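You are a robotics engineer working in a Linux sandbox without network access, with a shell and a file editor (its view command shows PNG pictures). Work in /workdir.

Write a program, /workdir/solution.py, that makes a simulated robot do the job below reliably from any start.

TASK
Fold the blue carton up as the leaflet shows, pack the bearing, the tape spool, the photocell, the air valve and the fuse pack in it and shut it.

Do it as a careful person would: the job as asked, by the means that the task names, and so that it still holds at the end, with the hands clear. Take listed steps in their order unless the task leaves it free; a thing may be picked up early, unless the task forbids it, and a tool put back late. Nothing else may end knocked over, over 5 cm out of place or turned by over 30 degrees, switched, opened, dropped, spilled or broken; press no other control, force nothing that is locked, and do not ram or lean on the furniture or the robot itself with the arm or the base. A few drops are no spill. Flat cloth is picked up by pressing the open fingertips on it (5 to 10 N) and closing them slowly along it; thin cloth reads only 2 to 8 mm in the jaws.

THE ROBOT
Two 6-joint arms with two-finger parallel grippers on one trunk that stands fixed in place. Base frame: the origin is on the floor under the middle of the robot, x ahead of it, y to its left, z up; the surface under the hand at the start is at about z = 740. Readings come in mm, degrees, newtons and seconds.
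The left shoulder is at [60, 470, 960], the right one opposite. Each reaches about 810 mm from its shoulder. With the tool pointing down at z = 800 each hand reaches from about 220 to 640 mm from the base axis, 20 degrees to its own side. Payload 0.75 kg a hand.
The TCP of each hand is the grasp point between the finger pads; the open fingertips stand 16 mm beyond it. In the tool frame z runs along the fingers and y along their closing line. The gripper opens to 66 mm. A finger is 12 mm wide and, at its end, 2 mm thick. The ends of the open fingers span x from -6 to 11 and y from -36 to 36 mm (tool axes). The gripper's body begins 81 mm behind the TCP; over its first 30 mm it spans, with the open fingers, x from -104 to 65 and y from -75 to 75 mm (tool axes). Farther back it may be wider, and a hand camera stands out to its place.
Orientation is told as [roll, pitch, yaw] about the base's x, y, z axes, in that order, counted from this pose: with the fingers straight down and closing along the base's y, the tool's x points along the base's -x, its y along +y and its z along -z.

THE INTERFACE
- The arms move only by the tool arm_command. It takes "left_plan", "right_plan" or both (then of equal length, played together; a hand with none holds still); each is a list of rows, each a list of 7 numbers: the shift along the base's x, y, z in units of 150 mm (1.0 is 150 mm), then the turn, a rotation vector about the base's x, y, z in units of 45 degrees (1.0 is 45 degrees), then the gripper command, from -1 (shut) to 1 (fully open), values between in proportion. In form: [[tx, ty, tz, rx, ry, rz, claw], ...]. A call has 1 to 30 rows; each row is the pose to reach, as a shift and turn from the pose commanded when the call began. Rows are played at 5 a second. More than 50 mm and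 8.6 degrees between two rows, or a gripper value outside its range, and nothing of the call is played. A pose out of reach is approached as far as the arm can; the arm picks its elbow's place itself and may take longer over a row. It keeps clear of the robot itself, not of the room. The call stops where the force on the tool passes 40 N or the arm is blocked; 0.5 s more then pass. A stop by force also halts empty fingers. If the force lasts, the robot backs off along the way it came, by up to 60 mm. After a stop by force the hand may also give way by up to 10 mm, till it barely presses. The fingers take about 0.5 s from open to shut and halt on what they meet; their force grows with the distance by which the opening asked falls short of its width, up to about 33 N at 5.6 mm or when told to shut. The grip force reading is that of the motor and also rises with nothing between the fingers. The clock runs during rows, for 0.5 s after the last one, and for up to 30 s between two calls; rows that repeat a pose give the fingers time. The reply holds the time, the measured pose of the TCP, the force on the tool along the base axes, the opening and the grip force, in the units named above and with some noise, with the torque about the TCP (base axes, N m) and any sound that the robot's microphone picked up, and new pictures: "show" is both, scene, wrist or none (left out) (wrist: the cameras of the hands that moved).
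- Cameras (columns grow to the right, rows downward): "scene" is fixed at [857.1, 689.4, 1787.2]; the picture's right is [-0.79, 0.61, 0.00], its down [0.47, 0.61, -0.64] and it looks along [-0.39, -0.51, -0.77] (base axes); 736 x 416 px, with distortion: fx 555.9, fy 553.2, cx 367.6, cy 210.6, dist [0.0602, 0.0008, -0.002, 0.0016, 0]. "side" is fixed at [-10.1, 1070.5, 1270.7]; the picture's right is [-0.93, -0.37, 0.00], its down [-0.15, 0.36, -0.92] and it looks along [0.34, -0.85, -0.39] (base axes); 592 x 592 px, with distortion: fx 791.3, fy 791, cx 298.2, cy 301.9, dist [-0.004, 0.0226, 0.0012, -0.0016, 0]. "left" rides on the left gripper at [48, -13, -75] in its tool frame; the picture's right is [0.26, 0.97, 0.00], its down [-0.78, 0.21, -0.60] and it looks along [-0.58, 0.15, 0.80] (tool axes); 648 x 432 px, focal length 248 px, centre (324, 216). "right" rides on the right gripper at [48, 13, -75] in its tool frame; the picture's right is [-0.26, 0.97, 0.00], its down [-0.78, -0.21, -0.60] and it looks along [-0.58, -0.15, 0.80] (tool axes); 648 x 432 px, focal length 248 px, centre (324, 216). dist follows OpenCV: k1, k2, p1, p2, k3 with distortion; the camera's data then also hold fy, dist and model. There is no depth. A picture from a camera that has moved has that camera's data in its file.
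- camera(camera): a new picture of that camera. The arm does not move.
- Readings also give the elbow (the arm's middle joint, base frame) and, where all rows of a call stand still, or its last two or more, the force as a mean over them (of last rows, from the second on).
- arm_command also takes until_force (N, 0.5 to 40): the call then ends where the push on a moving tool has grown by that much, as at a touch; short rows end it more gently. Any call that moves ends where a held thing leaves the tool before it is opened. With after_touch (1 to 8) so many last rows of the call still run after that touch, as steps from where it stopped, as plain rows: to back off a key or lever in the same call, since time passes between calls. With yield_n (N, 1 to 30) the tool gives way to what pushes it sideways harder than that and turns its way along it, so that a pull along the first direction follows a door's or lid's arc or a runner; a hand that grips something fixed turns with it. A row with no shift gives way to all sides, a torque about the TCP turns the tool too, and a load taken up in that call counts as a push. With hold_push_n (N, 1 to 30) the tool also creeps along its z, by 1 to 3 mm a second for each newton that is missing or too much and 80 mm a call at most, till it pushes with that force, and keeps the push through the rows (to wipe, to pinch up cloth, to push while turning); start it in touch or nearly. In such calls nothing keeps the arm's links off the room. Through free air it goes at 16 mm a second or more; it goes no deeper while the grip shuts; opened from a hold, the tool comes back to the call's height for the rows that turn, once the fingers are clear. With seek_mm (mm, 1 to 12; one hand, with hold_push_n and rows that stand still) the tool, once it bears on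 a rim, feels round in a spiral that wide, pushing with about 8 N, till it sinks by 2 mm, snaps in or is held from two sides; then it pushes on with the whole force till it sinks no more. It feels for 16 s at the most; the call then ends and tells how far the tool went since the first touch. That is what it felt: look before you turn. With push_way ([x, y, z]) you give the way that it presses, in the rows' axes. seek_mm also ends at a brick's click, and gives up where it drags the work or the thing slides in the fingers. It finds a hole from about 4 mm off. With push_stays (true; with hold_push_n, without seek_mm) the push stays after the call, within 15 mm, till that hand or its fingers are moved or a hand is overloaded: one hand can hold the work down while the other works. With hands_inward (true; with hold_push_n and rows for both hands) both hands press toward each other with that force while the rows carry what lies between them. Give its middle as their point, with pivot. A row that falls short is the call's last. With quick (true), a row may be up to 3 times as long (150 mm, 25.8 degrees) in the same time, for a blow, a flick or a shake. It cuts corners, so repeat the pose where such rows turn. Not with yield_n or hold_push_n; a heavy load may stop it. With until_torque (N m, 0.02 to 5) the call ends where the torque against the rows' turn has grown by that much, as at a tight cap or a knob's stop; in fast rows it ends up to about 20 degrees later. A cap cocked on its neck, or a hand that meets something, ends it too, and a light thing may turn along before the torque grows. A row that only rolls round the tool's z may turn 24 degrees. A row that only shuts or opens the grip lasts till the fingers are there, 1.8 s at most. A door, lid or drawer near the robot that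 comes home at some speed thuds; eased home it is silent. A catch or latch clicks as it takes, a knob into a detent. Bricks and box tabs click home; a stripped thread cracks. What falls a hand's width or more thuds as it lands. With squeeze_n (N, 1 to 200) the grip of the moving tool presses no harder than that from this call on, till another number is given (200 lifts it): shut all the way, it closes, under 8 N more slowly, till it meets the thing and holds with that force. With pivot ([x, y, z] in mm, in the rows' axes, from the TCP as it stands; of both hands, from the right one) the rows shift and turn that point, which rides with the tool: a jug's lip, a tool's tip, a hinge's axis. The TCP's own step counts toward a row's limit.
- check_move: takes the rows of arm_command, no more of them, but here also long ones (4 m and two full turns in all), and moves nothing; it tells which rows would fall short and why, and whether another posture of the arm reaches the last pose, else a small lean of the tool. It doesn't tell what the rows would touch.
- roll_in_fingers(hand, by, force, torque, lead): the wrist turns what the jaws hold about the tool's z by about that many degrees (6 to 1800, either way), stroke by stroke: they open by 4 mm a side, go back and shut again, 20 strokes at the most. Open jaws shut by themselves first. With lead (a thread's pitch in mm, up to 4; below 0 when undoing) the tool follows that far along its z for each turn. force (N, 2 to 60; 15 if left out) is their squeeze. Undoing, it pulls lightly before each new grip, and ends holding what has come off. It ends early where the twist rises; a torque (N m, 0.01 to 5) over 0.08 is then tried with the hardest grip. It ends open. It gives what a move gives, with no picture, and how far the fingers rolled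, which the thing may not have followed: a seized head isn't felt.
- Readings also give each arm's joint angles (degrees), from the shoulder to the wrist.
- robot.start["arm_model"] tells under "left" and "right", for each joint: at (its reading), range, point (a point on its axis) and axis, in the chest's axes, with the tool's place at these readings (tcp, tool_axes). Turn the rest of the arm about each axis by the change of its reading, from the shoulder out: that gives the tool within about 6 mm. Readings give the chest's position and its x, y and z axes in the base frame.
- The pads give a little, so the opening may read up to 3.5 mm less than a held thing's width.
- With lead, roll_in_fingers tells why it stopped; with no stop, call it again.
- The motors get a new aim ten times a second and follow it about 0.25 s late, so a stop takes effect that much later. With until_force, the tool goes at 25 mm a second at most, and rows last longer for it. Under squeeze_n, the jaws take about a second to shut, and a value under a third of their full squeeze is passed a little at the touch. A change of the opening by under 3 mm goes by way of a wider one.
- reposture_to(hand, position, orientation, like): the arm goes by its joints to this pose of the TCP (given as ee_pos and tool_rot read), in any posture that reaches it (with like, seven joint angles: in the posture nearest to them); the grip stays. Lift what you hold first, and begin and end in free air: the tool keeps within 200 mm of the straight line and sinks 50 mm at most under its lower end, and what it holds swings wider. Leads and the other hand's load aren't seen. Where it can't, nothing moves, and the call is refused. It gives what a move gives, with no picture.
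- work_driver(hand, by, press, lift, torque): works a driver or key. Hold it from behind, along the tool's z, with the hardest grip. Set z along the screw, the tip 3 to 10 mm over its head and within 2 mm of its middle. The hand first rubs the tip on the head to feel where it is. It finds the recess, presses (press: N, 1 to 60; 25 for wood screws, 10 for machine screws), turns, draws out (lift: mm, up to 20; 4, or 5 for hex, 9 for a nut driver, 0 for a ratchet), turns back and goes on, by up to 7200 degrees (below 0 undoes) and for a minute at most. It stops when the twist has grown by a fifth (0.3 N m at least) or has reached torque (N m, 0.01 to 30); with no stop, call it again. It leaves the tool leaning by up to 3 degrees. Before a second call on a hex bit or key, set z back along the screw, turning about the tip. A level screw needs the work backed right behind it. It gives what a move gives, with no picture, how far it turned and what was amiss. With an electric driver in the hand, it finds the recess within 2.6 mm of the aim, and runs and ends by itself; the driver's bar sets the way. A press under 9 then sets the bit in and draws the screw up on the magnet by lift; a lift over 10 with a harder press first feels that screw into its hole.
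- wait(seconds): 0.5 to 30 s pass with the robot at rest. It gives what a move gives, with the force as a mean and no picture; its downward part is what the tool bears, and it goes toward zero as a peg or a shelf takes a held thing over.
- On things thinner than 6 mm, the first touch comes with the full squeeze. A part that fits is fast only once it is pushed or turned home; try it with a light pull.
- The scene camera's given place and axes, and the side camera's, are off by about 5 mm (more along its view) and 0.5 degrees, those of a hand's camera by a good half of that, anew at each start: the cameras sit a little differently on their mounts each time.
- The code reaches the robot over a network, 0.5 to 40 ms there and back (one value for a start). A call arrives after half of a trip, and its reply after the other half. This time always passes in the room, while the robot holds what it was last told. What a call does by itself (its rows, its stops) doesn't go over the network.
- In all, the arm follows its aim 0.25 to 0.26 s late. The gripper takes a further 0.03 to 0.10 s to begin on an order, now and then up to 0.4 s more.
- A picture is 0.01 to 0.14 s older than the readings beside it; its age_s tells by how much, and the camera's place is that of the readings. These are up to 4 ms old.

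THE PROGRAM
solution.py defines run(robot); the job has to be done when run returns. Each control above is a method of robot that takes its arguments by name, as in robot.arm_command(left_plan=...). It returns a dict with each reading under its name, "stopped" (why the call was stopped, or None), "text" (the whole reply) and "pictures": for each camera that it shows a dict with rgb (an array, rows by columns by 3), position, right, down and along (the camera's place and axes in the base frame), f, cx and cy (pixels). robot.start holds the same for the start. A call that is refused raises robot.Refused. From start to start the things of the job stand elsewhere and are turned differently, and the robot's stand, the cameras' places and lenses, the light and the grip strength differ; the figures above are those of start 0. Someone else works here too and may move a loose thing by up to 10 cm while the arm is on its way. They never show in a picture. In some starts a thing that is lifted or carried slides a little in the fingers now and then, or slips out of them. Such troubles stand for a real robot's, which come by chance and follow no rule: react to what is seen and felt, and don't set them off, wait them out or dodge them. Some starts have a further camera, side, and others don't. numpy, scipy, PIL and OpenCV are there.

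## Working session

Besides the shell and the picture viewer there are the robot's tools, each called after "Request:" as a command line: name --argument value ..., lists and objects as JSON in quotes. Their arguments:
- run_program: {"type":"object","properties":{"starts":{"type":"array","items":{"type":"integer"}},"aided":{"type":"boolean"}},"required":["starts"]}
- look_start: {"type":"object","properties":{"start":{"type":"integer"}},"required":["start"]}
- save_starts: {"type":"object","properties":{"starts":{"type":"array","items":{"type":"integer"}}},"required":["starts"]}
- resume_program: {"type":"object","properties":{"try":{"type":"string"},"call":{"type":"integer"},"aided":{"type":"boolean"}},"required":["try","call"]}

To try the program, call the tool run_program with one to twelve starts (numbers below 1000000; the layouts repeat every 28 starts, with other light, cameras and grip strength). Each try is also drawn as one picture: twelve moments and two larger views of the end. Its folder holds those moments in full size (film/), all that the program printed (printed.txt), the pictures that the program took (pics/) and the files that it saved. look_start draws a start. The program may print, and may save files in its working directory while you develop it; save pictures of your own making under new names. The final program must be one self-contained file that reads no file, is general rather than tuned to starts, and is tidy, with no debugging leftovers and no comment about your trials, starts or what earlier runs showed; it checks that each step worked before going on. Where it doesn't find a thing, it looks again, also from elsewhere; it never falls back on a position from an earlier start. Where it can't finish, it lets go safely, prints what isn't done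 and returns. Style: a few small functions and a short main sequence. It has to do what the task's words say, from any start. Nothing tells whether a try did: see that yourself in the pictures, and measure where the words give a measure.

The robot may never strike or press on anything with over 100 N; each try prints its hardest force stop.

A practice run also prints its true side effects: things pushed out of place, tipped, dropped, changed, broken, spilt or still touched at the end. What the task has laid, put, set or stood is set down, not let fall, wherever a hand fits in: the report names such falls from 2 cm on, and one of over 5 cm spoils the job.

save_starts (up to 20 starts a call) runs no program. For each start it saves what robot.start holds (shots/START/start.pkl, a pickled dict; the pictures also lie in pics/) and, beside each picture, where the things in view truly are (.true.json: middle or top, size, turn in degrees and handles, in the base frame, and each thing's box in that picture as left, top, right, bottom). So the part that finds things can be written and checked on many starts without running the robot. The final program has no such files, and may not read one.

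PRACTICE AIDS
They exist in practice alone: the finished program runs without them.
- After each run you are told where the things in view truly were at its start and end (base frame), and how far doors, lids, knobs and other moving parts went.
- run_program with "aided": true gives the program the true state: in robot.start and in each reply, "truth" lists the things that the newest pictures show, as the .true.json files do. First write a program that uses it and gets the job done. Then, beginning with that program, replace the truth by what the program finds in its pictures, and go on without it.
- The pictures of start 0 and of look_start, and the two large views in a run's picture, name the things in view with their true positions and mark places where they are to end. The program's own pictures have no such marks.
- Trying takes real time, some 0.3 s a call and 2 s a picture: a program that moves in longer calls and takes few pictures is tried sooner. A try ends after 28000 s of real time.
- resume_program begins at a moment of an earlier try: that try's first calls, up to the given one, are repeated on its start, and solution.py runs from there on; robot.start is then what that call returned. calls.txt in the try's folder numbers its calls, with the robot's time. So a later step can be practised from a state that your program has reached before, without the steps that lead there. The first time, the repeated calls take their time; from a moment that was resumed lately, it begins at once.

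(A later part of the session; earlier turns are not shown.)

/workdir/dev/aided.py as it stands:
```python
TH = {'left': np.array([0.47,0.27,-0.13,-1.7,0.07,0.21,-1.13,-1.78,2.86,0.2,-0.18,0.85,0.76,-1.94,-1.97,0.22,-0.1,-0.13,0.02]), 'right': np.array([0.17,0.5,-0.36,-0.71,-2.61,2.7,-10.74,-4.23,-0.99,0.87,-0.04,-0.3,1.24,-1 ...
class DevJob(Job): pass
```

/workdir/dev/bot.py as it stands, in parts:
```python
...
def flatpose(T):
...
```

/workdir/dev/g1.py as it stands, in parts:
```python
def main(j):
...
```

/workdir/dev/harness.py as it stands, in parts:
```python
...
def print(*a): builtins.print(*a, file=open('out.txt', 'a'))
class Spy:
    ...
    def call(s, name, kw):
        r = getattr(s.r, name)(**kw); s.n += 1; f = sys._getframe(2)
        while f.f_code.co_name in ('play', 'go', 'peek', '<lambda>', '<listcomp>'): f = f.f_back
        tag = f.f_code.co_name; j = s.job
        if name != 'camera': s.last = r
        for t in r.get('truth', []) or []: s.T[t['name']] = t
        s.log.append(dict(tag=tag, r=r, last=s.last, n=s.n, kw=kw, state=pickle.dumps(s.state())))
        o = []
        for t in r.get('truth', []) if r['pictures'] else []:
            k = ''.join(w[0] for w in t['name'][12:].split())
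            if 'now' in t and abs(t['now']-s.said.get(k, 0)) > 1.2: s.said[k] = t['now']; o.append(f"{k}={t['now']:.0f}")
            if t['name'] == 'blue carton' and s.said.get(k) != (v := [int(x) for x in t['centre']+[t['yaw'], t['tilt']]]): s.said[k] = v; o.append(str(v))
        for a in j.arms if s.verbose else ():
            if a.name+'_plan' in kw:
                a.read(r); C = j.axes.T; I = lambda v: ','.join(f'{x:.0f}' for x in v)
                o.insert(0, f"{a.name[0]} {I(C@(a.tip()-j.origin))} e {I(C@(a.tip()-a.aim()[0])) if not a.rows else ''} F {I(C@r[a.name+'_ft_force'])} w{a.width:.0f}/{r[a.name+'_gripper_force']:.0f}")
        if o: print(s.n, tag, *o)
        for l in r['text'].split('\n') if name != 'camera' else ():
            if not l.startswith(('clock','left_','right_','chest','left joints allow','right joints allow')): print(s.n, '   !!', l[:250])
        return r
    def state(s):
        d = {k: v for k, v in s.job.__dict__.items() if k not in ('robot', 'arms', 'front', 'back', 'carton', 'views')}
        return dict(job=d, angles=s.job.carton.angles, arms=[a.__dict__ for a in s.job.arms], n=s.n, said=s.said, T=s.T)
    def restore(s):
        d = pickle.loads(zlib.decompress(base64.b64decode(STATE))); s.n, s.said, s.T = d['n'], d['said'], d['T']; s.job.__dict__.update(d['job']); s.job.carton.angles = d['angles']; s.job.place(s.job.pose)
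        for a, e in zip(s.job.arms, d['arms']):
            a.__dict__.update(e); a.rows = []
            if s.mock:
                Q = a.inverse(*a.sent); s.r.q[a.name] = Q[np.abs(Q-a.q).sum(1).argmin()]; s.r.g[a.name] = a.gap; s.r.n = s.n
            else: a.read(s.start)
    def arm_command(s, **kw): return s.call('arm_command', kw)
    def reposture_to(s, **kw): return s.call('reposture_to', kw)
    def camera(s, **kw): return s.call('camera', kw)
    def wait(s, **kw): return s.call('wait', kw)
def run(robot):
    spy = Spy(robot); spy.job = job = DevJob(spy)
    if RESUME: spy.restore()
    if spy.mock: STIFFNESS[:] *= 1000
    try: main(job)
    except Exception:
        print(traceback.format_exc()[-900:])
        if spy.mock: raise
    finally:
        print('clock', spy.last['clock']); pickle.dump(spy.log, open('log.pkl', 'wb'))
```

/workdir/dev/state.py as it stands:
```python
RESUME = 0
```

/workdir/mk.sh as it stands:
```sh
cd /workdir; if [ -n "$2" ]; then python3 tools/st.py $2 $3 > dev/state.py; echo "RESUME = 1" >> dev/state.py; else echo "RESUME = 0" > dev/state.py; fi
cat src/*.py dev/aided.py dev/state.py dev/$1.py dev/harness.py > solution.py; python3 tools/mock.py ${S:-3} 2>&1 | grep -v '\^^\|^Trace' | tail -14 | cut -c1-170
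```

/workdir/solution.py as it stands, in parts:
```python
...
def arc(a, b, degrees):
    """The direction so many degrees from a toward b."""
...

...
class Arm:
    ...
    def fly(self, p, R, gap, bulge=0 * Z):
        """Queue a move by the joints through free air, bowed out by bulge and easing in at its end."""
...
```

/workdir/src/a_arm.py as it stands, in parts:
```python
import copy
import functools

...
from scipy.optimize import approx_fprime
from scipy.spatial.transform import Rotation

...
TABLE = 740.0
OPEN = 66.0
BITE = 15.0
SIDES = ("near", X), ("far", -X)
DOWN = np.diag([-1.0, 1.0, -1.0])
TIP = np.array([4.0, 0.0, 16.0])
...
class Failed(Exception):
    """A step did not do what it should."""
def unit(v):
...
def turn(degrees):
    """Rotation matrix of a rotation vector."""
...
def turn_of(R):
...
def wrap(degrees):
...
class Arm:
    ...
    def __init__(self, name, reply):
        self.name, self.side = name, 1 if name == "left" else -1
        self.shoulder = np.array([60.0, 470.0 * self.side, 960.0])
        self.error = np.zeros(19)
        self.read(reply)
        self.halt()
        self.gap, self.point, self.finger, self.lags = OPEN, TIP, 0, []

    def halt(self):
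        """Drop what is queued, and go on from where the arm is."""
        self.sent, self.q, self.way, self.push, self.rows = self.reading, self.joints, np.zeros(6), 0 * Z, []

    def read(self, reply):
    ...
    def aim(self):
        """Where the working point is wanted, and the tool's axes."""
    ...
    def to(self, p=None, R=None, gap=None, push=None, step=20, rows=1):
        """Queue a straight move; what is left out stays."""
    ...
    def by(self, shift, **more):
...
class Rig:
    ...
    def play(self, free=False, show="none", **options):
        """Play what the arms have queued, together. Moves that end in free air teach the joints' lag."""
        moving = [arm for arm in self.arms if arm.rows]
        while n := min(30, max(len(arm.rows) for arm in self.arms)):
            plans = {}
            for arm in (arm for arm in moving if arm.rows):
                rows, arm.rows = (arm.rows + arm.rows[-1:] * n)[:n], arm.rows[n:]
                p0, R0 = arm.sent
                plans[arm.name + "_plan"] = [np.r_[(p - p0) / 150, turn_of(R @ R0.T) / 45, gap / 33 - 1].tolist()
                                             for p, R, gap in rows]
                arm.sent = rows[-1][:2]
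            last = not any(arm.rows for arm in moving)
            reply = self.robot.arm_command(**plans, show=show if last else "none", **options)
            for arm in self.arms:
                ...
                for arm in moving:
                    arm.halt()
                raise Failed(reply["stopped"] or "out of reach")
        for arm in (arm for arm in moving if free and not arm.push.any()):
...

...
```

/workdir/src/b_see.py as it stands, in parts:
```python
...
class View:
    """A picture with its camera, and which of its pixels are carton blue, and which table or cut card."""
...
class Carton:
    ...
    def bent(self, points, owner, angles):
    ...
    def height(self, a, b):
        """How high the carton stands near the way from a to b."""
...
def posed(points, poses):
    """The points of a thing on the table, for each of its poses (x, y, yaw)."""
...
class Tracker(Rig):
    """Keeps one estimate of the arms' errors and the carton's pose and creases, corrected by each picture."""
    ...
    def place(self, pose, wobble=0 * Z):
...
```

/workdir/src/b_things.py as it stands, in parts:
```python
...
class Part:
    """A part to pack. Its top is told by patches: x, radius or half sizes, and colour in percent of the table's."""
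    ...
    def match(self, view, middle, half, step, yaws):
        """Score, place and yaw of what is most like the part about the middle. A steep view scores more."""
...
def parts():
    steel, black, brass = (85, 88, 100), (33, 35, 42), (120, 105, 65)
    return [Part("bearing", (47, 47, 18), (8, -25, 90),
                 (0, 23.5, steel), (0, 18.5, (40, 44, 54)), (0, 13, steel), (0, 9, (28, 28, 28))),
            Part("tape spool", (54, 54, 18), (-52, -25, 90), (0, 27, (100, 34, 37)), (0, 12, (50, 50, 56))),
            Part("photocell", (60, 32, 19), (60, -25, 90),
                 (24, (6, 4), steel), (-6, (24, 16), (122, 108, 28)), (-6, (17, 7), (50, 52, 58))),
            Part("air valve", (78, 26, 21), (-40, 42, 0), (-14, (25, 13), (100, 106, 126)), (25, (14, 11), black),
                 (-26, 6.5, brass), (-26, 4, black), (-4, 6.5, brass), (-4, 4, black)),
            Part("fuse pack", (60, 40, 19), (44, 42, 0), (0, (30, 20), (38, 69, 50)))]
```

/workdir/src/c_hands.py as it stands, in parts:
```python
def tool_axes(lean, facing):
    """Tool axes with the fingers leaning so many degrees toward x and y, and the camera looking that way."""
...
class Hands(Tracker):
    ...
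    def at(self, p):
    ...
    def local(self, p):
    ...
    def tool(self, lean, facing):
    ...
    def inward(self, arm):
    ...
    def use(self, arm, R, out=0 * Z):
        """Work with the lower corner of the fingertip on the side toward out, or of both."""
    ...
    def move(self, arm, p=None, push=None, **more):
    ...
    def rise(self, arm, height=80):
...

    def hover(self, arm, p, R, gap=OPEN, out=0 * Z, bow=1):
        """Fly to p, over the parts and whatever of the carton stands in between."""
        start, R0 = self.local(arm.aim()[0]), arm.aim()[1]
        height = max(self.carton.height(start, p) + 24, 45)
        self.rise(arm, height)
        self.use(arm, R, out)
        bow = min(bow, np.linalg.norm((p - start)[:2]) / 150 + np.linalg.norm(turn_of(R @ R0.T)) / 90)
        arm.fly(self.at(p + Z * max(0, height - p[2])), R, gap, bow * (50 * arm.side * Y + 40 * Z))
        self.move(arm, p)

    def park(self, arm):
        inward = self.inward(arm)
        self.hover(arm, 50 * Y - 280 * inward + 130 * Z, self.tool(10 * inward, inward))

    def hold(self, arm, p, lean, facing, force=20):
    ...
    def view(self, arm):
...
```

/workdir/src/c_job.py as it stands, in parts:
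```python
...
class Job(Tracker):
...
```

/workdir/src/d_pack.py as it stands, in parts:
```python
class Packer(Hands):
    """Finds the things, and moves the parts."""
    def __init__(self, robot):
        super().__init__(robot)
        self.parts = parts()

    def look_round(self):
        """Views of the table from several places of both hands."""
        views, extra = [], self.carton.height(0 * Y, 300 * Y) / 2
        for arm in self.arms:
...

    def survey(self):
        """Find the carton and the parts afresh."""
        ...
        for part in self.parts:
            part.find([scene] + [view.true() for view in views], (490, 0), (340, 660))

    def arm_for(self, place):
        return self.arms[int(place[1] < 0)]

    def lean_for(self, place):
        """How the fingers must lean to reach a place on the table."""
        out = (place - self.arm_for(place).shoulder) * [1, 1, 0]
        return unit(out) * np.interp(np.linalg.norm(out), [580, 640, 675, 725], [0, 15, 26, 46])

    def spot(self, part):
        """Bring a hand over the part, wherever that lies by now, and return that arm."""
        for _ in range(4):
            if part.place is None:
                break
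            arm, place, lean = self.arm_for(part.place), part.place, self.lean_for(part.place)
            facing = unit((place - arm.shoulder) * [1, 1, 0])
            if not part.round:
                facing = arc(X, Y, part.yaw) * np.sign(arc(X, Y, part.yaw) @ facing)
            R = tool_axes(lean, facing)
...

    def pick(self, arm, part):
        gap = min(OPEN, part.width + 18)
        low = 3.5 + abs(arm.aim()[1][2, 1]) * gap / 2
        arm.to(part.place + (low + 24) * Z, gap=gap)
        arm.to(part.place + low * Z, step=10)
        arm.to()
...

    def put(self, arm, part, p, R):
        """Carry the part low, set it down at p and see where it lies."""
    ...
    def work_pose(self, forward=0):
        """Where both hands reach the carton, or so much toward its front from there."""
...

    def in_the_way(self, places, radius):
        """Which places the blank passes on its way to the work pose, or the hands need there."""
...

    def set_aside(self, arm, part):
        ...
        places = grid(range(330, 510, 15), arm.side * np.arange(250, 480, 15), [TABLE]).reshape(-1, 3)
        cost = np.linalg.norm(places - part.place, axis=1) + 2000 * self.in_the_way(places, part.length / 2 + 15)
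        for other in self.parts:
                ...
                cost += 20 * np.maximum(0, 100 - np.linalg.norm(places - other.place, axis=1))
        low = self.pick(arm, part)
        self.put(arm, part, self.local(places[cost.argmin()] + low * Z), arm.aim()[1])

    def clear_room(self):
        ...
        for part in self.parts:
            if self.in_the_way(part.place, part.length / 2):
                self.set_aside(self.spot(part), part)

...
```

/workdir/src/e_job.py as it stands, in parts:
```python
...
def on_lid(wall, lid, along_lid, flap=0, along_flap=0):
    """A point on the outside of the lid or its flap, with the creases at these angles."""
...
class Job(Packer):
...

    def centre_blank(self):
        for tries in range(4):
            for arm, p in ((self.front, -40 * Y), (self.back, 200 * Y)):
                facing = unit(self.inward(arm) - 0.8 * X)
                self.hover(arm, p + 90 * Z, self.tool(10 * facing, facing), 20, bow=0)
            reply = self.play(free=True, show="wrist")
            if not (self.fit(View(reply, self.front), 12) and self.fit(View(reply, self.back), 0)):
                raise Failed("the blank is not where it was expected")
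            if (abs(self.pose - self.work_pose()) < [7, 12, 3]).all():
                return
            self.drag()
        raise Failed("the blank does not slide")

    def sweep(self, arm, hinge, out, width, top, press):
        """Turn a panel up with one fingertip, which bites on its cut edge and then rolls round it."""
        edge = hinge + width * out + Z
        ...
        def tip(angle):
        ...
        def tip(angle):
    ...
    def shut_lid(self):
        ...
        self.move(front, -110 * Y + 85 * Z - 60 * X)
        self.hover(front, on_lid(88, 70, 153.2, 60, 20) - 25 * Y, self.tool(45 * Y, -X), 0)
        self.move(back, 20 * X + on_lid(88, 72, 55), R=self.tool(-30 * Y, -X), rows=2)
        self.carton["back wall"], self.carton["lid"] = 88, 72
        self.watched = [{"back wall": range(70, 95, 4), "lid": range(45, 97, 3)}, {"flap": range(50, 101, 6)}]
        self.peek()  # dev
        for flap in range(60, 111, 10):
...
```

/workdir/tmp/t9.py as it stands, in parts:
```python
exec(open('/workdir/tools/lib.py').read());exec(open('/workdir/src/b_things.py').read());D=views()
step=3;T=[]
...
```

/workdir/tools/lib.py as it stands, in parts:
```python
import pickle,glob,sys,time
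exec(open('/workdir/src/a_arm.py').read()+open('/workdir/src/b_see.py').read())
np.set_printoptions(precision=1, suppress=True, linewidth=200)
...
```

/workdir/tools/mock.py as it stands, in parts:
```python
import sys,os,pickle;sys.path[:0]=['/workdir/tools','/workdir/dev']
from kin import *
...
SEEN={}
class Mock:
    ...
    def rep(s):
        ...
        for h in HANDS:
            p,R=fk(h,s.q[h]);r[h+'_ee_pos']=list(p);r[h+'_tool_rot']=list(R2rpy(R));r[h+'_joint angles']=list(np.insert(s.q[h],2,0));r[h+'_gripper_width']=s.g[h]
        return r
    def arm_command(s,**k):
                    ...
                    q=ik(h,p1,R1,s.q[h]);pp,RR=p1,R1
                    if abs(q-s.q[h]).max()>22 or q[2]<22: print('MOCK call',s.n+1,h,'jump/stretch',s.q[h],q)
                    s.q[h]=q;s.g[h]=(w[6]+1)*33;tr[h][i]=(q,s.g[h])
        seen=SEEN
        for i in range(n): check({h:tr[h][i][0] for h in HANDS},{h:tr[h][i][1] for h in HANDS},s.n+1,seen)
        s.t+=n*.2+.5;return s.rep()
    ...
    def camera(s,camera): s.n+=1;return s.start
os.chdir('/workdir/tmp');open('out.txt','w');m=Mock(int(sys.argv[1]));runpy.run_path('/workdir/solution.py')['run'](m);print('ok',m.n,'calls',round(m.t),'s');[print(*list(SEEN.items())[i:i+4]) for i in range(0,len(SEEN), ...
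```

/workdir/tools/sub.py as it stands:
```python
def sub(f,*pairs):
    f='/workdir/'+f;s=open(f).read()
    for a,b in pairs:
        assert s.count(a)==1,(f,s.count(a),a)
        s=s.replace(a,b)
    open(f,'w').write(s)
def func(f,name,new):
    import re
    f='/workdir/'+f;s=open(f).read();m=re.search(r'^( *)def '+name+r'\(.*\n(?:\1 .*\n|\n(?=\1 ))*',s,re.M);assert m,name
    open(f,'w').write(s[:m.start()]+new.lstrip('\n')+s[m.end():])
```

```bash
cd /workdir && python3 - <<'E'
exec(open('tools/sub.py').read())
sub('src/a_arm.py',('''        self.gap, self.point, self.finger, self.lags = OPEN, TIP, 0, []''','''        self.sent, self.gap, self.point, self.finger, self.lags = self.reading, OPEN, TIP, 0, []'''),
('''        self.sent, self.q, self.way, self.push, self.rows = self.reading, self.joints, np.zeros(6), 0 * Z, []''','''        self.q, self.way, self.push, self.rows = self.joints, np.zeros(6), 0 * Z, []'''),
('''                    arm.halt()
                raise''','''                    arm.sent = arm.reading
                    arm.halt()
                raise'''),('import copy\n','import contextlib\nimport copy\n'))
sub('src/d_pack.py',('''        self.parts = parts()
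''','''        self.parts, self.lost = parts(), True
'''),('''(490, 0), (340, 660))
''','''(490, 0), (340, 660))
        self.lost = False

    def let_go(self):
        """Set down what a hand still holds, and lift both hands clear."""
        self.lost = True
        for arm in self.arms:
            arm.halt()
        for arm in self.arms:
            with contextlib.suppress(Failed, self.robot.Refused):
                if arm.gap == 0 and 15 < arm.width < OPEN - 3:
                    arm.by(Z * (TABLE + 4 - arm.aim()[0][2]))
                    self.play(until_force=12)
            with contextlib.suppress(Failed, self.robot.Refused):
                arm.to(gap=min(OPEN, arm.width + 10), rows=2)
                self.rise(arm, self.carton.height(0 * Y, 300 * Y) + 50)
                self.play()
            arm.halt()
'''))
open('src/f_main.py','w').write('''

def attempt(job, name, step):
    """Try a step a few times. After a failure, let go and look at everything again."""
    for _ in range(4):
        try:
            if job.lost:
                job.survey()
            step()
            return True
        except (Failed, job.robot.Refused) as why:
            print(f"Could not {name}: {why}")
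            job.let_go()
    return False


def run(robot):
    job = Job(robot)
    steps = job.steps()
    while steps and attempt(job, *steps[0]):
        steps.pop(0)
    print("Not done: " + ", ".join(name for name, _ in steps) if steps else "The carton is packed and shut.")
''')
open('dev/aided.py','w').write('''
I = lambda v: ','.join(f'{x:.0f}' for x in v)
short = lambda n: ''.join(w[0] for w in n.split())
def tname(n): return 'blue carton '+n.replace('wing','lid wing').replace('flap','lid flap')
class DevJob(Job):
    step = 0
    def peek(s): s.play(show='none' if s.robot.mock else 'scene')
    def true_angle(s, n):
        a, b = ('right', 'left') if s.front.side > 0 else ('left', 'right')
        return s.robot.T.get(tname(n.replace('near', a).replace('far', b)), {}).get('now', np.nan)
    def fit(s, view, moved):
        if s.robot.mock: return True
        ok = super().fit(view, moved); t = s.robot.T.get('blue carton')
        e = I(np.r_[s.pose[:2]-t['centre'][:2], wrap(s.pose[2]-t['yaw'])]) if t else ''
        print(s.robot.n, 'FIT' if moved else 'fit', view.arm.name[0], 'ok' if ok else 'BAD', s.stats[:2], 'pose', I(s.pose), 'err', e, 'wob', I(s.stats[2][:3]), *(f'{short(n)} {s.carton[n]:.0f}/{s.true_angle(n):.0f}' for r in s.watched for n in r))
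        return ok
_find = Part.find
def mockup(job):
    g = run.__globals__; T = job.robot.T
    class V:
        def __init__(s, r, arm=None): s.arm = arm
        def true(s): return s
    def find(p, views, middle, half):
        if p.place is None: p.place, p.yaw = np.r_[T[p.name]['centre'][:2], TABLE], T[p.name]['yaw']
        elif len(middle) == 3: p.place = np.r_[middle[:2], TABLE]
        return True
    def measure(s, views):
        for n in s.watched[0] if s.watched else ():
            if 'ear' not in n and s.carton[n] < 14: s.carton[n] += 7 if len(s.watched[0]) < 3 else 3
    import geo; x, y, a = geo.flatpose(T); a = np.degrees(a)
    g.update(View=V, camera_shift=lambda *a: 0*Z, find_carton=lambda *k: np.array([x, y, (a+90) % 360-90])); Part.find = find; Tracker.measure = measure
    def boom(s): raise SystemExit('FAILED '+open('out.txt').read()[-200:])
    Packer.let_go = boom
def logfind(job):
    def find(p, *a):
        ok = _find(p, *a); t = job.robot.T.get(p.name)
        print(job.robot.n, 'FIND', p.name, ok, f'{p.score:.2f}', *((I(p.place[:2]), *(('err', I((p.place-t['centre'])[:2]), 'yaw', I([wrap(2*(p.yaw-t['yaw']))/2*(not p.round)]), 'z', t['foot_top_z'], t['tilt']) if t else ())) if ok else ()))
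        return ok
    Part.find = find
def go(j, last=99, first=None):
    (mockup if j.robot.mock else logfind)(j)
    for j.step, (name, step) in list(enumerate(j.steps()))[j.step if first is None else first:last+1]:
        print(j.robot.n, 'STEP', j.step, name, j.robot.last['clock'])
        if not attempt(j, name, step): return print('GAVE UP')
    print('DONE')
''')
open('dev/all.py','w').write('def main(j): go(j)\n')
sub('dev/harness.py',("'carton', 'views')}","'carton', 'parts')}"),("return dict(job=d,","return dict(parts=[(p.place, p.yaw) for p in s.job.parts], job=d,"),
("        for a, e in zip(s.job.arms","        for p, e in zip(s.job.parts, d['parts']): p.place, p.yaw = e\n        for a, e in zip(s.job.arms"),("('play', 'go',","('play', 'view', 'look',"))
E
sh mk.sh all; grep STEP tmp/out.txt
```

```text
FAILED 66/0
8 survey [396, 20, 741, 173, 0]
9 spot l 157,-196,70 e 0,0,-0 F -0,-1,-0 w66/0
10 pick l 157,-196,3 e -0,0,-0 F -0,-1,-0 w0/0
Could not clear room for the blank: the fingers missed the photocell

0 STEP 0 clear room for the blank 0.0
```

```bash
cd /workdir && python3 - <<'E'
exec(open('tools/sub.py').read())
func('src/d_pack.py','in_the_way','''
    def room(self, places):
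        """How far places are from the blank on its way to the work pose, and from the fingers that work there."""
        card = np.insert(np.argwhere(self.carton.labels.T >= 0)[::50] - 350, 2, 0, 1)
        way = posed(card, np.linspace(self.pose, self.work_pose(), 6))
        return np.min([KDTree(points).query(places)[0] - 5 * i for i, points in enumerate(way)], 0)
''')
sub('src/d_pack.py',('2000 * self.in_the_way(places, part.length / 2 + 15)','2000 * (self.room(places) < part.length / 2 + 15)'),('self.in_the_way(part.place, part.length / 2)','self.room(part.place) < part.length / 2'))
sub('src/a_arm.py',('from scipy.spatial.transform','from scipy.spatial import KDTree\nfrom scipy.spatial.transform'))
sub('tools/mock.py',("r[h+'_gripper_width']=s.g[h]","r[h+'_gripper_width']=s.g[h] or 30*any(f.name in('pick','put') for f in traceback.extract_stack())"),("import sys,os,pickle;","import sys,os,pickle,traceback;"),
("s.n+1,seen)","tag(),seen)"),("SEEN={}","SEEN={}\ndef tag(): return '.'.join(f.name for f in traceback.extract_stack() if 'solution' in f.filename and f.name not in('run','main','go','attempt','play','call','arm_command','view','look','peek'))+(str([f.lineno for f in traceback.extract_stack() if f.name=='shut_lid'] or ''))"),
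("print('MOCK call',s.n+1,h,'jump/stretch',s.q[h],q)","SEEN[tag(),h+' jump/q3']=(round(abs(q-s.q[h]).max()),round(q[2]))"),
("os.chdir('/workdir/tmp')","os.makedirs(D:='/workdir/tmp/mock'+sys.argv[1],exist_ok=True);os.chdir(D)"),
("[print(*list(SEEN.items())[i:i+4]) for i in range(0,len(SEEN),4)]","[print(' ',*k,v) for k,v in SEEN.items()]"))
E
time sh mk.sh all; grep STEP tmp/mock3/out.txt
```

```text
FAILED  pack the air valve 288.5
107 spot r -102,460,70 e -0,0,0 F 1,0,0 w66/0 l 0,-230,130 e 0,-0,-0 F -0,-1,-0 w66/0
108 pick r -102,460,4 e -0,0,0 F 1,0,0 w30/0
Could not pack the air valve: out of reach

0 STEP 0 clear room for the blank 0.0
13 STEP 1 bring the blank within reach 22.6
19 STEP 2 fold the sides up 33.2
32 STEP 3 fold the back ears in 65.9
38 STEP 4 fold the front ears in 89.1
51 STEP 5 fold and latch the front wall 134.4
65 STEP 6 pull the tray forward 170.0
67 STEP 7 fold the lid's wings and flap 178.4
84 STEP 8 fold the back wall up 221.7
91 STEP 9 pack the bearing 247.8
96 STEP 10 pack the tape spool 262.5
101 STEP 11 pack the photocell 276.2
106 STEP 12 pack the air valve 288.5
real	0m8.387s
user	0m8.490s
sys	0m0.077s
```

```bash
cd /workdir && python3 - <<'E'
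exec(open('tools/sub.py').read())
func('src/b_see.py','height','''
    def top(self):
        points = self.bent(self.points, self.owner, self.angles)
        return points[points[:, 2].argmax()] * [0, 1, 1]
''')
func('src/c_hands.py','hover','''
    def hover(self, arm, p, R, gap=OPEN, out=0 * Z, bow=1):
        """Fly to p, clear of the parts and the walls, and over the lid if that stands in between."""
        start, R0, top = self.local(arm.aim()[0]), arm.aim()[1], self.carton.top()
        height = np.clip(top[2] + 24, 45, 76)
        self.rise(arm, height)
        self.use(arm, R, out)
        if top[2] > 120 and (start - top)[1] * (p - top)[1] < 0:
            for end in (start, p):
                arm.fly(self.at(top + 60 * np.sign(end - top) * Y + 25 * Z), R, gap)
        bow = min(bow, np.linalg.norm((p - start)[:2]) / 150 + np.linalg.norm(turn_of(R @ R0.T)) / 90)
        arm.fly(self.at(p + Z * max(0, height - p[2])), R, gap, bow * (top[2] < 120) * (50 * arm.side * Y + 40 * Z))
        self.move(arm, p)
''')
sub('src/d_pack.py',('self.carton.height(0 * Y, 300 * Y) / 2','self.carton.top()[2] / 2'),('self.carton.height(0 * Y, 300 * Y) + 50','120'),
('''    def pick(self, arm, part):
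        gap = min(OPEN, part.width + 18)
        low = 3.5 + abs(arm.aim()[1][2, 1]) * gap / 2
        arm.to(part.place + (low + 24) * Z, gap=gap)
''','''    def pick(self, arm, part, R):
        gap = min(OPEN, part.width + 18)
        low = 3.5 + abs(R[2, 1]) * gap / 2
        self.use(arm, R)
        arm.to(part.place + (low + 24) * Z, R, gap)
'''),('low = self.pick(arm, part)','low = self.pick(arm, part, arm.aim()[1])'),
('''        self.pick(arm, part)
        self.put(arm, part, part.slot * [1, 1, 0] + 6.5 * Z, self.tool(0 * X, arc(-X, self.inward(arm), part.slot[2])))
''','''        lean, facing = 20 * (arm is self.back), -arm.aim()[1][:, 0] * [1, 1, 0]
        self.pick(arm, part, tool_axes(lean * facing, facing))
        x, y, yaw = part.slot
        facing = arc(-X, self.inward(arm), yaw)
        self.put(arm, part, np.array([x, 4 + y * self.front.side, 6.5]), self.tool(lean * facing, facing))
'''))
sub('src/b_things.py',('(8, -25, 90)','(8, -29, 90)'),('(-52, -25, 90)','(-52, -29, 90)'),('(60, -25, 90)','(60, -29, 90)'),('(-40, 42, 0)','(-38, 38, 0)'),('(44, 42, 0)','(44, 38, 0)'))
sub('src/e_job.py',('''        self.hover(front, on_lid(88, 70, 153.2, 60, 20) - 25 * Y, self.tool(45 * Y, -X), 0)
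''','''        self.carton["back wall"], self.carton["lid"] = 88, 72
        self.hover(front, on_lid(88, 70, 153.2, 60, 20) - 25 * Y, self.tool(45 * Y, -X), 0)
'''),('''R=self.tool(-30 * Y, -X), rows=2)
        self.carton["back wall"], self.carton["lid"] = 88, 72
''','''R=self.tool(-30 * Y, -X), rows=2)
'''))
sub('dev/aided.py',("    def boom(s): raise SystemExit('FAILED '+open('out.txt').read()[-200:])","    def boom(s): raise SystemExit('FAILED '+str([(f.name,f.lineno) for f in traceback.extract_tb(sys.exc_info()[2])])+str(sys.exc_info()[1]))"))
E
sh mk.sh all; cat > mockall.sh <<'E'
cd /workdir; seq 0 27 | xargs -P2 -I{} sh -c 'python3 tools/mock.py {} 2>&1 | sed "s/^/{} /" > tmp/mock{}.txt'; cat tmp/mock*.txt | python3 -c "
import sys,re,collections
D=collections.defaultdict(list)
for l in sys.stdin:
    n,r=l.strip().split(' ',1);m=re.match(r'(ok) \d+ calls (.*) s|(.*?) (\(\d+, .*)',r.strip())
    k,v=(m[1] or m[3],m[2] or m[4]) if m and 'FAILED' not in r else (r,'');D[k].append((v,n))
for k,v in D.items():
    G=collections.defaultdict(list)
    for a,n in v: G[a].append(n)
    print(k[:200],*(a.replace(' ','')+':'+(','.join(n) if len(n)<8 else f'x{len(n)}') for a,n in sorted(G.items())[:8]))
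"
E
time sh mockall.sh
```

```text
ok 131 calls 364 s
ok 352:17 355:6 358:25 359:20 362:14 363:22,8 364:12,15,18,3 365:2,7
pack.pick right jump/q3 (23,142):11 (24,143):27 (24,150):15 (27,136):16 (28,139):10 (29,143):21 (30,149):18 (32,146):9
centre_blank.drag right platform (2,5):11
pack.put right jump/q3 (111,149):18 (22,148):7 (28,149):15 (33,148):24 (86,145):14
pack.pick left jump/q3 (26,155):20 (27,150):26
FAILED [('attempt', 1149), ('centre_blank', 885), ('hover', 633), ('fly', 183), ('solve', 129), ('inverse', 86)]out of reach :23
real	2m50.329s
user	5m20.392s
sys	0m2.729s
```

```bash
cd /workdir && python3 - <<'E'
exec(open('tools/sub.py').read())
sub('src/d_pack.py',('''        lean, facing = 20 * (arm is self.back), -arm.aim()[1][:, 0] * [1, 1, 0]
        self.pick(arm, part, tool_axes(lean * facing, facing))
''','''        lean, facing = 20 * (arm is self.back), -arm.aim()[1][:, 0] * [1, 1, 0]
        sense = 1 if np.linalg.norm(self.outward(part.place)) > 440 else -1
        self.pick(arm, part, tool_axes(sense * lean * facing, facing))
'''),('self.tool(lean * facing, facing))','self.tool(lean * facing, sense * facing))'),
('''    def lean_for(''','''    def outward(self, place):
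        return (place - self.arm_for(place).shoulder) * [1, 1, 0]

    def lean_for('''),('out = (place - self.arm_for(place).shoulder) * [1, 1, 0]','out = self.outward(place)'),('unit((place - arm.shoulder) * [1, 1, 0])','unit(self.outward(place))'))
func('src/e_job.py','drag','''
    def drag_tool(self, arm):
        facing = unit(self.inward(arm) - 0.8 * X)
        return self.tool(14 * facing, facing)

    def drag(self, spots):
        """Press both hands on the blank and slide it to the work pose."""
        start, goal = self.pose, self.work_pose()
        for arm, p in spots.items():
            self.move(arm, p + 4.5 * Z, step=14)
            self.move(arm, push=-12 * Z, rows=2)
        self.play()
        spots = {arm: self.local(arm.tip()) for arm in spots}
        for pose in np.linspace(start, goal, int(abs(goal - start) @ [1, 1, 2] / 12) + 2):
            self.place(pose)
            for arm, p in spots.items():
                self.move(arm, p, -6 * Z, R=self.drag_tool(arm))
        for _ in range(2):
            self.play()
            for arm, p in spots.items():
                arm.by((self.at(p) - arm.tip()) * [1, 1, 0], step=10, rows=2)
        self.play()
        for arm in spots:
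            arm.to(arm.tip(), rows=2)
''')
func('src/e_job.py','centre_blank','''
    def centre_blank(self):
        for _ in range(4):
            spots = {arm: p + np.clip(self.at(p)[0] - 390, -60, 60) * X
                     for arm, p in ((self.front, -40 * Y), (self.back, 200 * Y))}
            for arm, p in spots.items():
                self.hover(arm, p + 90 * Z, self.drag_tool(arm), 20, bow=0)
            reply = self.play(free=True, show="wrist")
            if not (self.fit(View(reply, self.front), 12) and self.fit(View(reply, self.back), 1)):
                raise Failed("the blank is not where it was expected")
            if (abs(self.pose - self.work_pose()) < [7, 12, 3]).all():
                return
            self.drag(spots)
        raise Failed("the blank does not slide")
''')
E
sh mk.sh all; sh mockall.sh; wc -l src/*
```

```text
ok 131 calls 372 s
ok 359:25 363:17 367:20 369:6 372:3 373:16,22,8 375:12 377:0,10,2,7
pack.set_aside.put left jump/q3 (63,129):23
  232 src/a_arm.py
  280 src/b_see.py
   64 src/b_things.py
   81 src/c_hands.py
   22 src/c_job.py
  162 src/d_pack.py
  308 src/e_job.py
   22 src/f_main.py
 1171 total
```

```bash
cd /workdir && rm src/c_job.py && python3 - <<'E'
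exec(open('tools/sub.py').read())
sub('src/d_pack.py',('''        self.put(arm, part, self.local(places[cost.argmin()] + low * Z), arm.aim()[1])''','''        swing = turn(-1.5 * arm.side * np.linalg.norm(self.lean_for(part.place)) * Z)
        self.put(arm, part, self.local(places[cost.argmin()] + low * Z), swing @ arm.aim()[1])'''))
sub('src/f_main.py',('for _ in range(4):','for _ in range(TRIES):'))
sub('src/a_arm.py',('BITE = 15.0\n','BITE = 15.0\nTRIES = 4\n'))
open('dev/all.py','w').write('TRIES = 2\ndef main(j): go(j)\n')
E
S=23 sh mk.sh all
```

```text
ok 135 calls 388 s
```

Request:
run_program --starts '[3,0,20,23]' --aided true

```text
start 3: the program ran to its end; ended at 175 s after 50 calls; force stops 1, the hardest at 40 N; side effects: none; picture: runs/048_start3/film.png
truly, at the start (base frame, mm): blue carton middle [396.0, 20.0, 741.0], turned 173.0 degrees; bearing middle [374.0, 360.0, 749.0], turned -137.0 degrees; blue carton inside top [396.0, 19.0, 743.0], turned 173.0 degrees; tape spool middle [529.0, 282.0, 749.0], turned 66.0 degrees; photocell middle [266.0, 235.0, 749.0], turned -103.0 degrees; air valve middle [468.0, -368.0, 750.0], turned -5.0 degrees; fuse pack middle [299.0, -407.0, 749.0], turned -82.0 degrees; blue carton right front ear middle [291.0, 142.0, 741.0], turned to -0.0 degrees (shut 90.0, open 0.0); blue carton front wall middle [410.0, 125.0, 741.0], turned to -0.0 degrees (shut 90.0, open 0.0); blue carton wall top middle [414.0, 152.0, 741.0], turned to -0.0 degrees (shut 90.0, open 0.0); blue carton inner wall middle [417.0, 179.0, 741.0], turned to 0.0 degrees (shut 90.0, open 0.0); blue carton right side middle [277.0, 36.0, 741.0], turned to 0.0 degrees (shut 90.0, open 0.0); blue carton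 right lid wing middle [260.0, -173.0, 741.0], turned to 0.0 degrees (shut 90.0, open 0.0); blue carton lid middle [370.0, -184.0, 741.0], turned to 0.0 degrees (shut 90.0, open 0.0); blue carton back wall middle [383.0, -85.0, 741.0], turned to -0.0 degrees (shut 90.0, open 0.0); blue carton right back ear middle [263.0, -68.0, 741.0], turned to 0.0 degrees (shut 90.0, open 0.0)
truly, at the end (base frame, mm): blue carton middle [440.0, 3.0, 742.0], turned 179.0 degrees; bearing middle [374.0, 360.0, 749.0], turned -137.0 degrees; blue carton inside top [440.0, 1.0, 743.0], turned 179.0 degrees; tape spool middle [529.0, 282.0, 749.0], turned 66.0 degrees; photocell middle [266.0, 235.0, 749.0], turned -103.0 degrees; air valve middle [487.0, -389.0, 750.0], turned -4.0 degrees; fuse pack middle [299.0, -407.0, 749.0], turned -82.0 degrees; blue carton right side middle [338.0, 5.0, 765.0], turned to 79.0 degrees (shut 90.0, open 0.0); blue carton right back ear middle [332.0, -100.0, 764.0], turned to -10.2 degrees (shut 90.0, open 0.0); blue carton front wall middle [442.0, 108.0, 742.0], turned to 0.3 degrees (shut 90.0, open 0.0); blue carton left side middle [560.0, 0.0, 742.0], turned to 0.9 degrees (shut 90.0, open 0.0); blue carton right front ear middle [336.0, 112.0, 764.0], turned to -10.1 degrees (shut 90.0, open 0.0); blue carton wall top middle [442.0, 136.0, 742.0], turned to -0.0 degrees (shut 90.0, open 0.0); blue carton back wall middle [437.0, -103.0, 741.0], turned to -0.0 degrees (shut 90.0, open 0.0); blue carton inner wall middle [443.0, 163.0, 742.0], turned to -0.0 degrees (shut 90.0, open 0.0); blue carton left front ear middle [562.0, 107.0, 742.0], turned to 0.2 degrees (shut 90.0, open 0.0)
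truly, parts that move: blue carton right front ear turns from 90 (shut) to 0 (open) degrees: -0 at the start, -27.7 to -0 on the way, -10.1 at the end; blue carton front wall turns from 90 (shut) to 0 (open) degrees: -0 at the start, -0 to 0.3 on the way, 0.3 at the end; blue carton wall top turns from 90 (shut) to 0 (open) degrees: -0 at the start, -0 to -0 on the way, -0 at the end; blue carton inner wall turns from 90 (shut) to 0 (open) degrees: 0 at the start, 0 to 0 on the way, -0 at the end; blue carton right side turns from 90 (shut) to 0 (open) degrees: 0 at the start, 0 to 146 on the way, 79 at the end; blue carton right lid wing turns from 90 (shut) to 0 (open) degrees: 0 at the start, 0 to 0.2 on the way, 0.2 at the end; blue carton lid turns from 90 (shut) to 0 (open) degrees: 0 at the start, -0.2 to 0.1 on the way, 0.1 at the end; blue carton back wall turns from 90 (shut) to 0 (open) degrees: -0 at the start, -0.1 to 0.2 on the way, -0 at the end

start 0: the program ran to its end; ended at 218 s after 67 calls; force stops 0; side effects: none; picture: runs/048_start0/film.png
truly, at the start (base frame, mm): blue carton middle [452.0, 33.0, 741.0], turned 154.0 degrees; bearing middle [345.0, 330.0, 749.0], turned 102.0 degrees; blue carton inside top [451.0, 32.0, 743.0], turned 154.0 degrees; tape spool middle [496.0, 269.0, 749.0], turned -50.0 degrees; photocell middle [323.0, 240.0, 749.0], turned 54.0 degrees; air valve middle [385.0, -416.0, 750.0], turned -107.0 degrees; fuse pack middle [590.0, -228.0, 749.0], turned 32.0 degrees; blue carton right front ear middle [392.0, 183.0, 741.0], turned to -0.0 degrees (shut 90.0, open 0.0); blue carton right side middle [344.0, 87.0, 741.0], turned to 0.0 degrees (shut 90.0, open 0.0); blue carton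 front wall middle [499.0, 128.0, 741.0], turned to -0.0 degrees (shut 90.0, open 0.0); blue carton wall top middle [511.0, 153.0, 741.0], turned to -0.0 degrees (shut 90.0, open 0.0); blue carton inner wall middle [523.0, 177.0, 741.0], turned to 0.0 degrees (shut 90.0, open 0.0); blue carton lid middle [360.0, -151.0, 741.0], turned to 0.0 degrees (shut 90.0, open 0.0); blue carton right lid wing middle [259.0, -105.0, 741.0], turned to 0.0 degrees (shut 90.0, open 0.0); blue carton lid flap middle [317.0, -237.0, 741.0], turned to 0.0 degrees (shut 90.0, open 0.0); blue carton back wall middle [405.0, -61.0, 741.0], turned to -0.0 degrees (shut 90.0, open 0.0)
truly, at the end (base frame, mm): blue carton middle [402.0, 10.0, 742.0], turned 176.0 degrees; bearing middle [345.0, 330.0, 749.0], turned 102.0 degrees; blue carton inside top [402.0, 9.0, 743.0], turned 176.0 degrees; tape spool middle [496.0, 269.0, 749.0], turned -50.0 degrees; photocell middle [446.0, 369.0, 749.0], turned 54.0 degrees; air valve middle [385.0, -416.0, 750.0], turned -107.0 degrees; fuse pack middle [590.0, -228.0, 749.0], turned 32.0 degrees; blue carton lid middle [389.0, -195.0, 741.0], turned to 0.0 degrees (shut 90.0, open 0.0); blue carton front wall middle [408.0, 116.0, 742.0], turned to 0.0 degrees (shut 90.0, open 0.0); blue carton back wall middle [395.0, -95.0, 742.0], turned to -0.0 degrees (shut 90.0, open 0.0); blue carton wall top middle [410.0, 143.0, 742.0], turned to 0.0 degrees (shut 90.0, open 0.0); blue carton lid flap middle [383.0, -291.0, 742.0], turned to 0.1 degrees (shut 90.0, open 0.0); blue carton right side middle [281.0, 18.0, 742.0], turned to 0.2 degrees (shut 90.0, open 0.0); blue carton left lid wing middle [499.0, -205.0, 742.0], turned to 0.1 degrees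 (shut 90.0, open 0.0); blue carton right lid wing middle [279.0, -192.0, 742.0], turned to 0.1 degrees (shut 90.0, open 0.0); blue carton right front ear middle [288.0, 125.0, 742.0], turned to 0.0 degrees (shut 90.0, open 0.0)
truly, parts that move: blue carton right front ear turns from 90 (shut) to 0 (open) degrees: -0 at the start, -0 to -0 on the way, 0 at the end; blue carton right side turns from 90 (shut) to 0 (open) degrees: 0 at the start, 0 to 0.2 on the way, 0.2 at the end; blue carton front wall turns from 90 (shut) to 0 (open) degrees: -0 at the start, -0 to -0 on the way, 0 at the end; blue carton wall top turns from 90 (shut) to 0 (open) degrees: -0 at the start, -0 to -0 on the way, 0 at the end; blue carton inner wall turns from 90 (shut) to 0 (open) degrees: 0 at the start, 0 to 0 on the way, -0 at the end; blue carton lid turns from 90 (shut) to 0 (open) degrees: 0 at the start, 0 to 0 on the way, 0 at the end; blue carton right lid wing turns from 90 (shut) to 0 (open) degrees: 0 at the start, 0 to 0.1 on the way, 0.1 at the end; blue carton lid flap turns from 90 (shut) to 0 (open) degrees: 0 at the start, 0 to 0.1 on the way, 0.1 at the end

start 20: the program ran to its end; ended at 156 s after 45 calls; force stops 2, the hardest at 40 N; side effects: none; picture: runs/048_start20/film.png
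truly, at the start (base frame, mm): blue carton middle [381.0, -75.0, 741.0], turned 8.0 degrees; bearing middle [306.0, 414.0, 749.0], turned -148.0 degrees; blue carton inside top [381.0, -74.0, 743.0], turned 8.0 degrees; tape spool middle [399.0, 374.0, 749.0], turned -29.0 degrees; photocell middle [542.0, 328.0, 749.0], turned -20.0 degrees; air valve middle [288.0, -320.0, 750.0], turned 106.0 degrees; fuse pack middle [400.0, -410.0, 749.0], turned -151.0 degrees; blue carton left side middle [262.0, -92.0, 741.0], turned to 0.0 degrees (shut 90.0, open 0.0); blue carton front wall middle [396.0, -180.0, 741.0], turned to -0.0 degrees (shut 90.0, open 0.0); blue carton left front ear middle [277.0, -199.0, 741.0], turned to -0.0 degrees (shut 90.0, open 0.0); blue carton wall top middle [400.0, -207.0, 741.0], turned to -0.0 degrees (shut 90.0, open 0.0); blue carton lid middle [352.0, 129.0, 741.0], turned to 0.0 degrees (shut 90.0, open 0.0); blue carton inner wall middle [404.0, -234.0, 741.0], turned to 0.0 degrees (shut 90.0, open 0.0); blue carton lid flap middle [338.0, 224.0, 741.0], turned to 0.0 degrees (shut 90.0, open 0.0); blue carton left lid wing middle [242.0, 116.0, 741.0], turned to 0.0 degrees (shut 90.0, open 0.0); blue carton back wall middle [366.0, 29.0, 741.0], turned to -0.0 degrees (shut 90.0, open 0.0)
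truly, at the end (base frame, mm): blue carton middle [408.0, -2.0, 742.0], turned -5.0 degrees; bearing middle [306.0, 414.0, 749.0], turned -148.0 degrees; blue carton inside top [408.0, 0.0, 743.0], turned -5.0 degrees; tape spool middle [399.0, 374.0, 749.0], turned -29.0 degrees; photocell middle [542.0, 328.0, 749.0], turned -20.0 degrees; air valve middle [288.0, -320.0, 750.0], turned 106.0 degrees; fuse pack middle [400.0, -410.0, 749.0], turned -151.0 degrees; blue carton left side middle [288.0, 8.0, 742.0], turned to 0.2 degrees (shut 90.0, open 0.0); blue carton left back ear middle [297.0, 113.0, 742.0], turned to 0.3 degrees (shut 90.0, open 0.0); blue carton front wall middle [399.0, -108.0, 742.0], turned to 0.0 degrees (shut 90.0, open 0.0); blue carton right side middle [529.0, -12.0, 742.0], turned to 0.4 degrees (shut 90.0, open 0.0); blue carton back wall middle [417.0, 103.0, 742.0], turned to -0.0 degrees (shut 90.0, open 0.0); blue carton wall top middle [397.0, -135.0, 742.0], turned to -0.0 degrees (shut 90.0, open 0.0); blue carton left front ear middle [279.0, -99.0, 742.0], turned to 0.0 degrees (shut 90.0, open 0.0); blue carton right front ear middle [519.0, -119.0, 742.0], turned to 0.3 degrees (shut 90.0, open 0.0); blue carton inner wall middle [395.0, -162.0, 742.0], turned to -0.0 degrees (shut 90.0, open 0.0)
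truly, parts that move: blue carton left side turns from 90 (shut) to 0 (open) degrees: 0 at the start, 0 to 0.2 on the way, 0.2 at the end; blue carton front wall turns from 90 (shut) to 0 (open) degrees: -0 at the start, -0 to 0.1 on the way, 0 at the end; blue carton left front ear turns from 90 (shut) to 0 (open) degrees: -0 at the start, -0 to -0 on the way, 0 at the end; blue carton wall top turns from 90 (shut) to 0 (open) degrees: -0 at the start, -0 to -0 on the way, -0 at the end; blue carton lid turns from 90 (shut) to 0 (open) degrees: 0 at the start, 0 to 0 on the way, 0 at the end; blue carton inner wall turns from 90 (shut) to 0 (open) degrees: 0 at the start, 0 to 0 on the way, -0 at the end; blue carton lid flap turns from 90 (shut) to 0 (open) degrees: 0 at the start, 0 to 0.1 on the way, 0.1 at the end; blue carton left lid wing turns from 90 (shut) to 0 (open) degrees: 0 at the start, 0 to 0.3 on the way, 0.3 at the end

start 23: the program ran to its end; ended at 174 s after 51 calls; force stops 1, the hardest at 40 N; side effects: none; picture: runs/048_start23/film.png
truly, at the start (base frame, mm): blue carton middle [477.0, -56.0, 741.0], turned -175.0 degrees; bearing middle [450.0, 419.0, 749.0], turned 63.0 degrees; blue carton inside top [478.0, -57.0, 743.0], turned -175.0 degrees; tape spool middle [703.0, 198.0, 749.0], turned -156.0 degrees; photocell middle [653.0, 113.0, 749.0], turned 179.0 degrees; air valve middle [540.0, -524.0, 750.0], turned 96.0 degrees; fuse pack middle [384.0, -483.0, 749.0], turned 37.0 degrees; blue carton right back ear middle [367.0, -171.0, 741.0], turned to 0.0 degrees (shut 90.0, open 0.0); blue carton right lid wing middle [386.0, -274.0, 741.0], turned to 0.0 degrees (shut 90.0, open 0.0);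 blue carton back wall middle [487.0, -161.0, 741.0], turned to -0.0 degrees (shut 90.0, open 0.0); blue carton right side middle [357.0, -67.0, 741.0], turned to 0.0 degrees (shut 90.0, open 0.0); blue carton lid middle [496.0, -261.0, 741.0], turned to 0.0 degrees (shut 90.0, open 0.0); blue carton lid flap middle [505.0, -357.0, 741.0], turned to 0.0 degrees (shut 90.0, open 0.0); blue carton right front ear middle [348.0, 40.0, 741.0], turned to -0.0 degrees (shut 90.0, open 0.0); blue carton left lid wing middle [606.0, -254.0, 741.0], turned to 0.0 degrees (shut 90.0, open 0.0); blue carton left back ear middle [607.0, -150.0, 741.0], turned to 0.0 degrees (shut 90.0, open 0.0)
truly, at the end (base frame, mm): blue carton middle [444.0, 14.0, 741.0], turned -180.0 degrees; bearing middle [450.0, 419.0, 749.0], turned 63.0 degrees; blue carton inside top [444.0, 12.0, 743.0], turned -180.0 degrees; tape spool middle [703.0, 198.0, 749.0], turned -156.0 degrees; photocell middle [653.0, 113.0, 749.0], turned 179.0 degrees; air valve middle [540.0, -524.0, 750.0], turned 96.0 degrees; fuse pack middle [384.0, -483.0, 749.0], turned 37.0 degrees; blue carton right side middle [342.0, 13.0, 765.0], turned to 78.6 degrees (shut 90.0, open 0.0); blue carton right back ear middle [339.0, -92.0, 764.0], turned to -8.1 degrees (shut 90.0, open 0.0); blue carton front wall middle [443.0, 119.0, 742.0], turned to 0.1 degrees (shut 90.0, open 0.0); blue carton left side middle [564.0, 14.0, 742.0], turned to 0.5 degrees (shut 90.0, open 0.0); blue carton right front ear middle [338.0, 120.0, 764.0], turned to -8.1 degrees (shut 90.0, open 0.0); blue carton wall top middle [443.0, 147.0, 742.0], turned to 0.0 degrees (shut 90.0, open 0.0); blue carton back wall middle [444.0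, -92.0, 741.0], turned to 0.0 degrees (shut 90.0, open 0.0); blue carton inner wall middle [443.0, 174.0, 742.0], turned to 0.0 degrees (shut 90.0, open 0.0); blue carton left front ear middle [563.0, 122.0, 742.0], turned to 0.1 degrees (shut 90.0, open 0.0)
truly, parts that move: blue carton right back ear turns from 90 (shut) to 0 (open) degrees: 0 at the start, -24.2 to 0.1 on the way, -8.1 at the end; blue carton right lid wing turns from 90 (shut) to 0 (open) degrees: 0 at the start, 0 to 0.1 on the way, 0.1 at the end; blue carton back wall turns from 90 (shut) to 0 (open) degrees: -0 at the start, -0.1 to 0.1 on the way, 0 at the end; blue carton right side turns from 90 (shut) to 0 (open) degrees: 0 at the start, 0 to 144.4 on the way, 78.6 at the end; blue carton lid turns from 90 (shut) to 0 (open) degrees: 0 at the start, -0.1 to 0.1 on the way, 0.1 at the end; blue carton lid flap turns from 90 (shut) to 0 (open) degrees: 0 at the start, 0 to 0.2 on the way, 0.2 at the end; blue carton right front ear turns from 90 (shut) to 0 (open) degrees: -0 at the start, -24.2 to 0.1 on the way, -8.1 at the end; blue carton left lid wing turns from 90 (shut) to 0 (open) degrees: 0 at the start, 0 to 0.1 on the way, 0.1 at the end
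```

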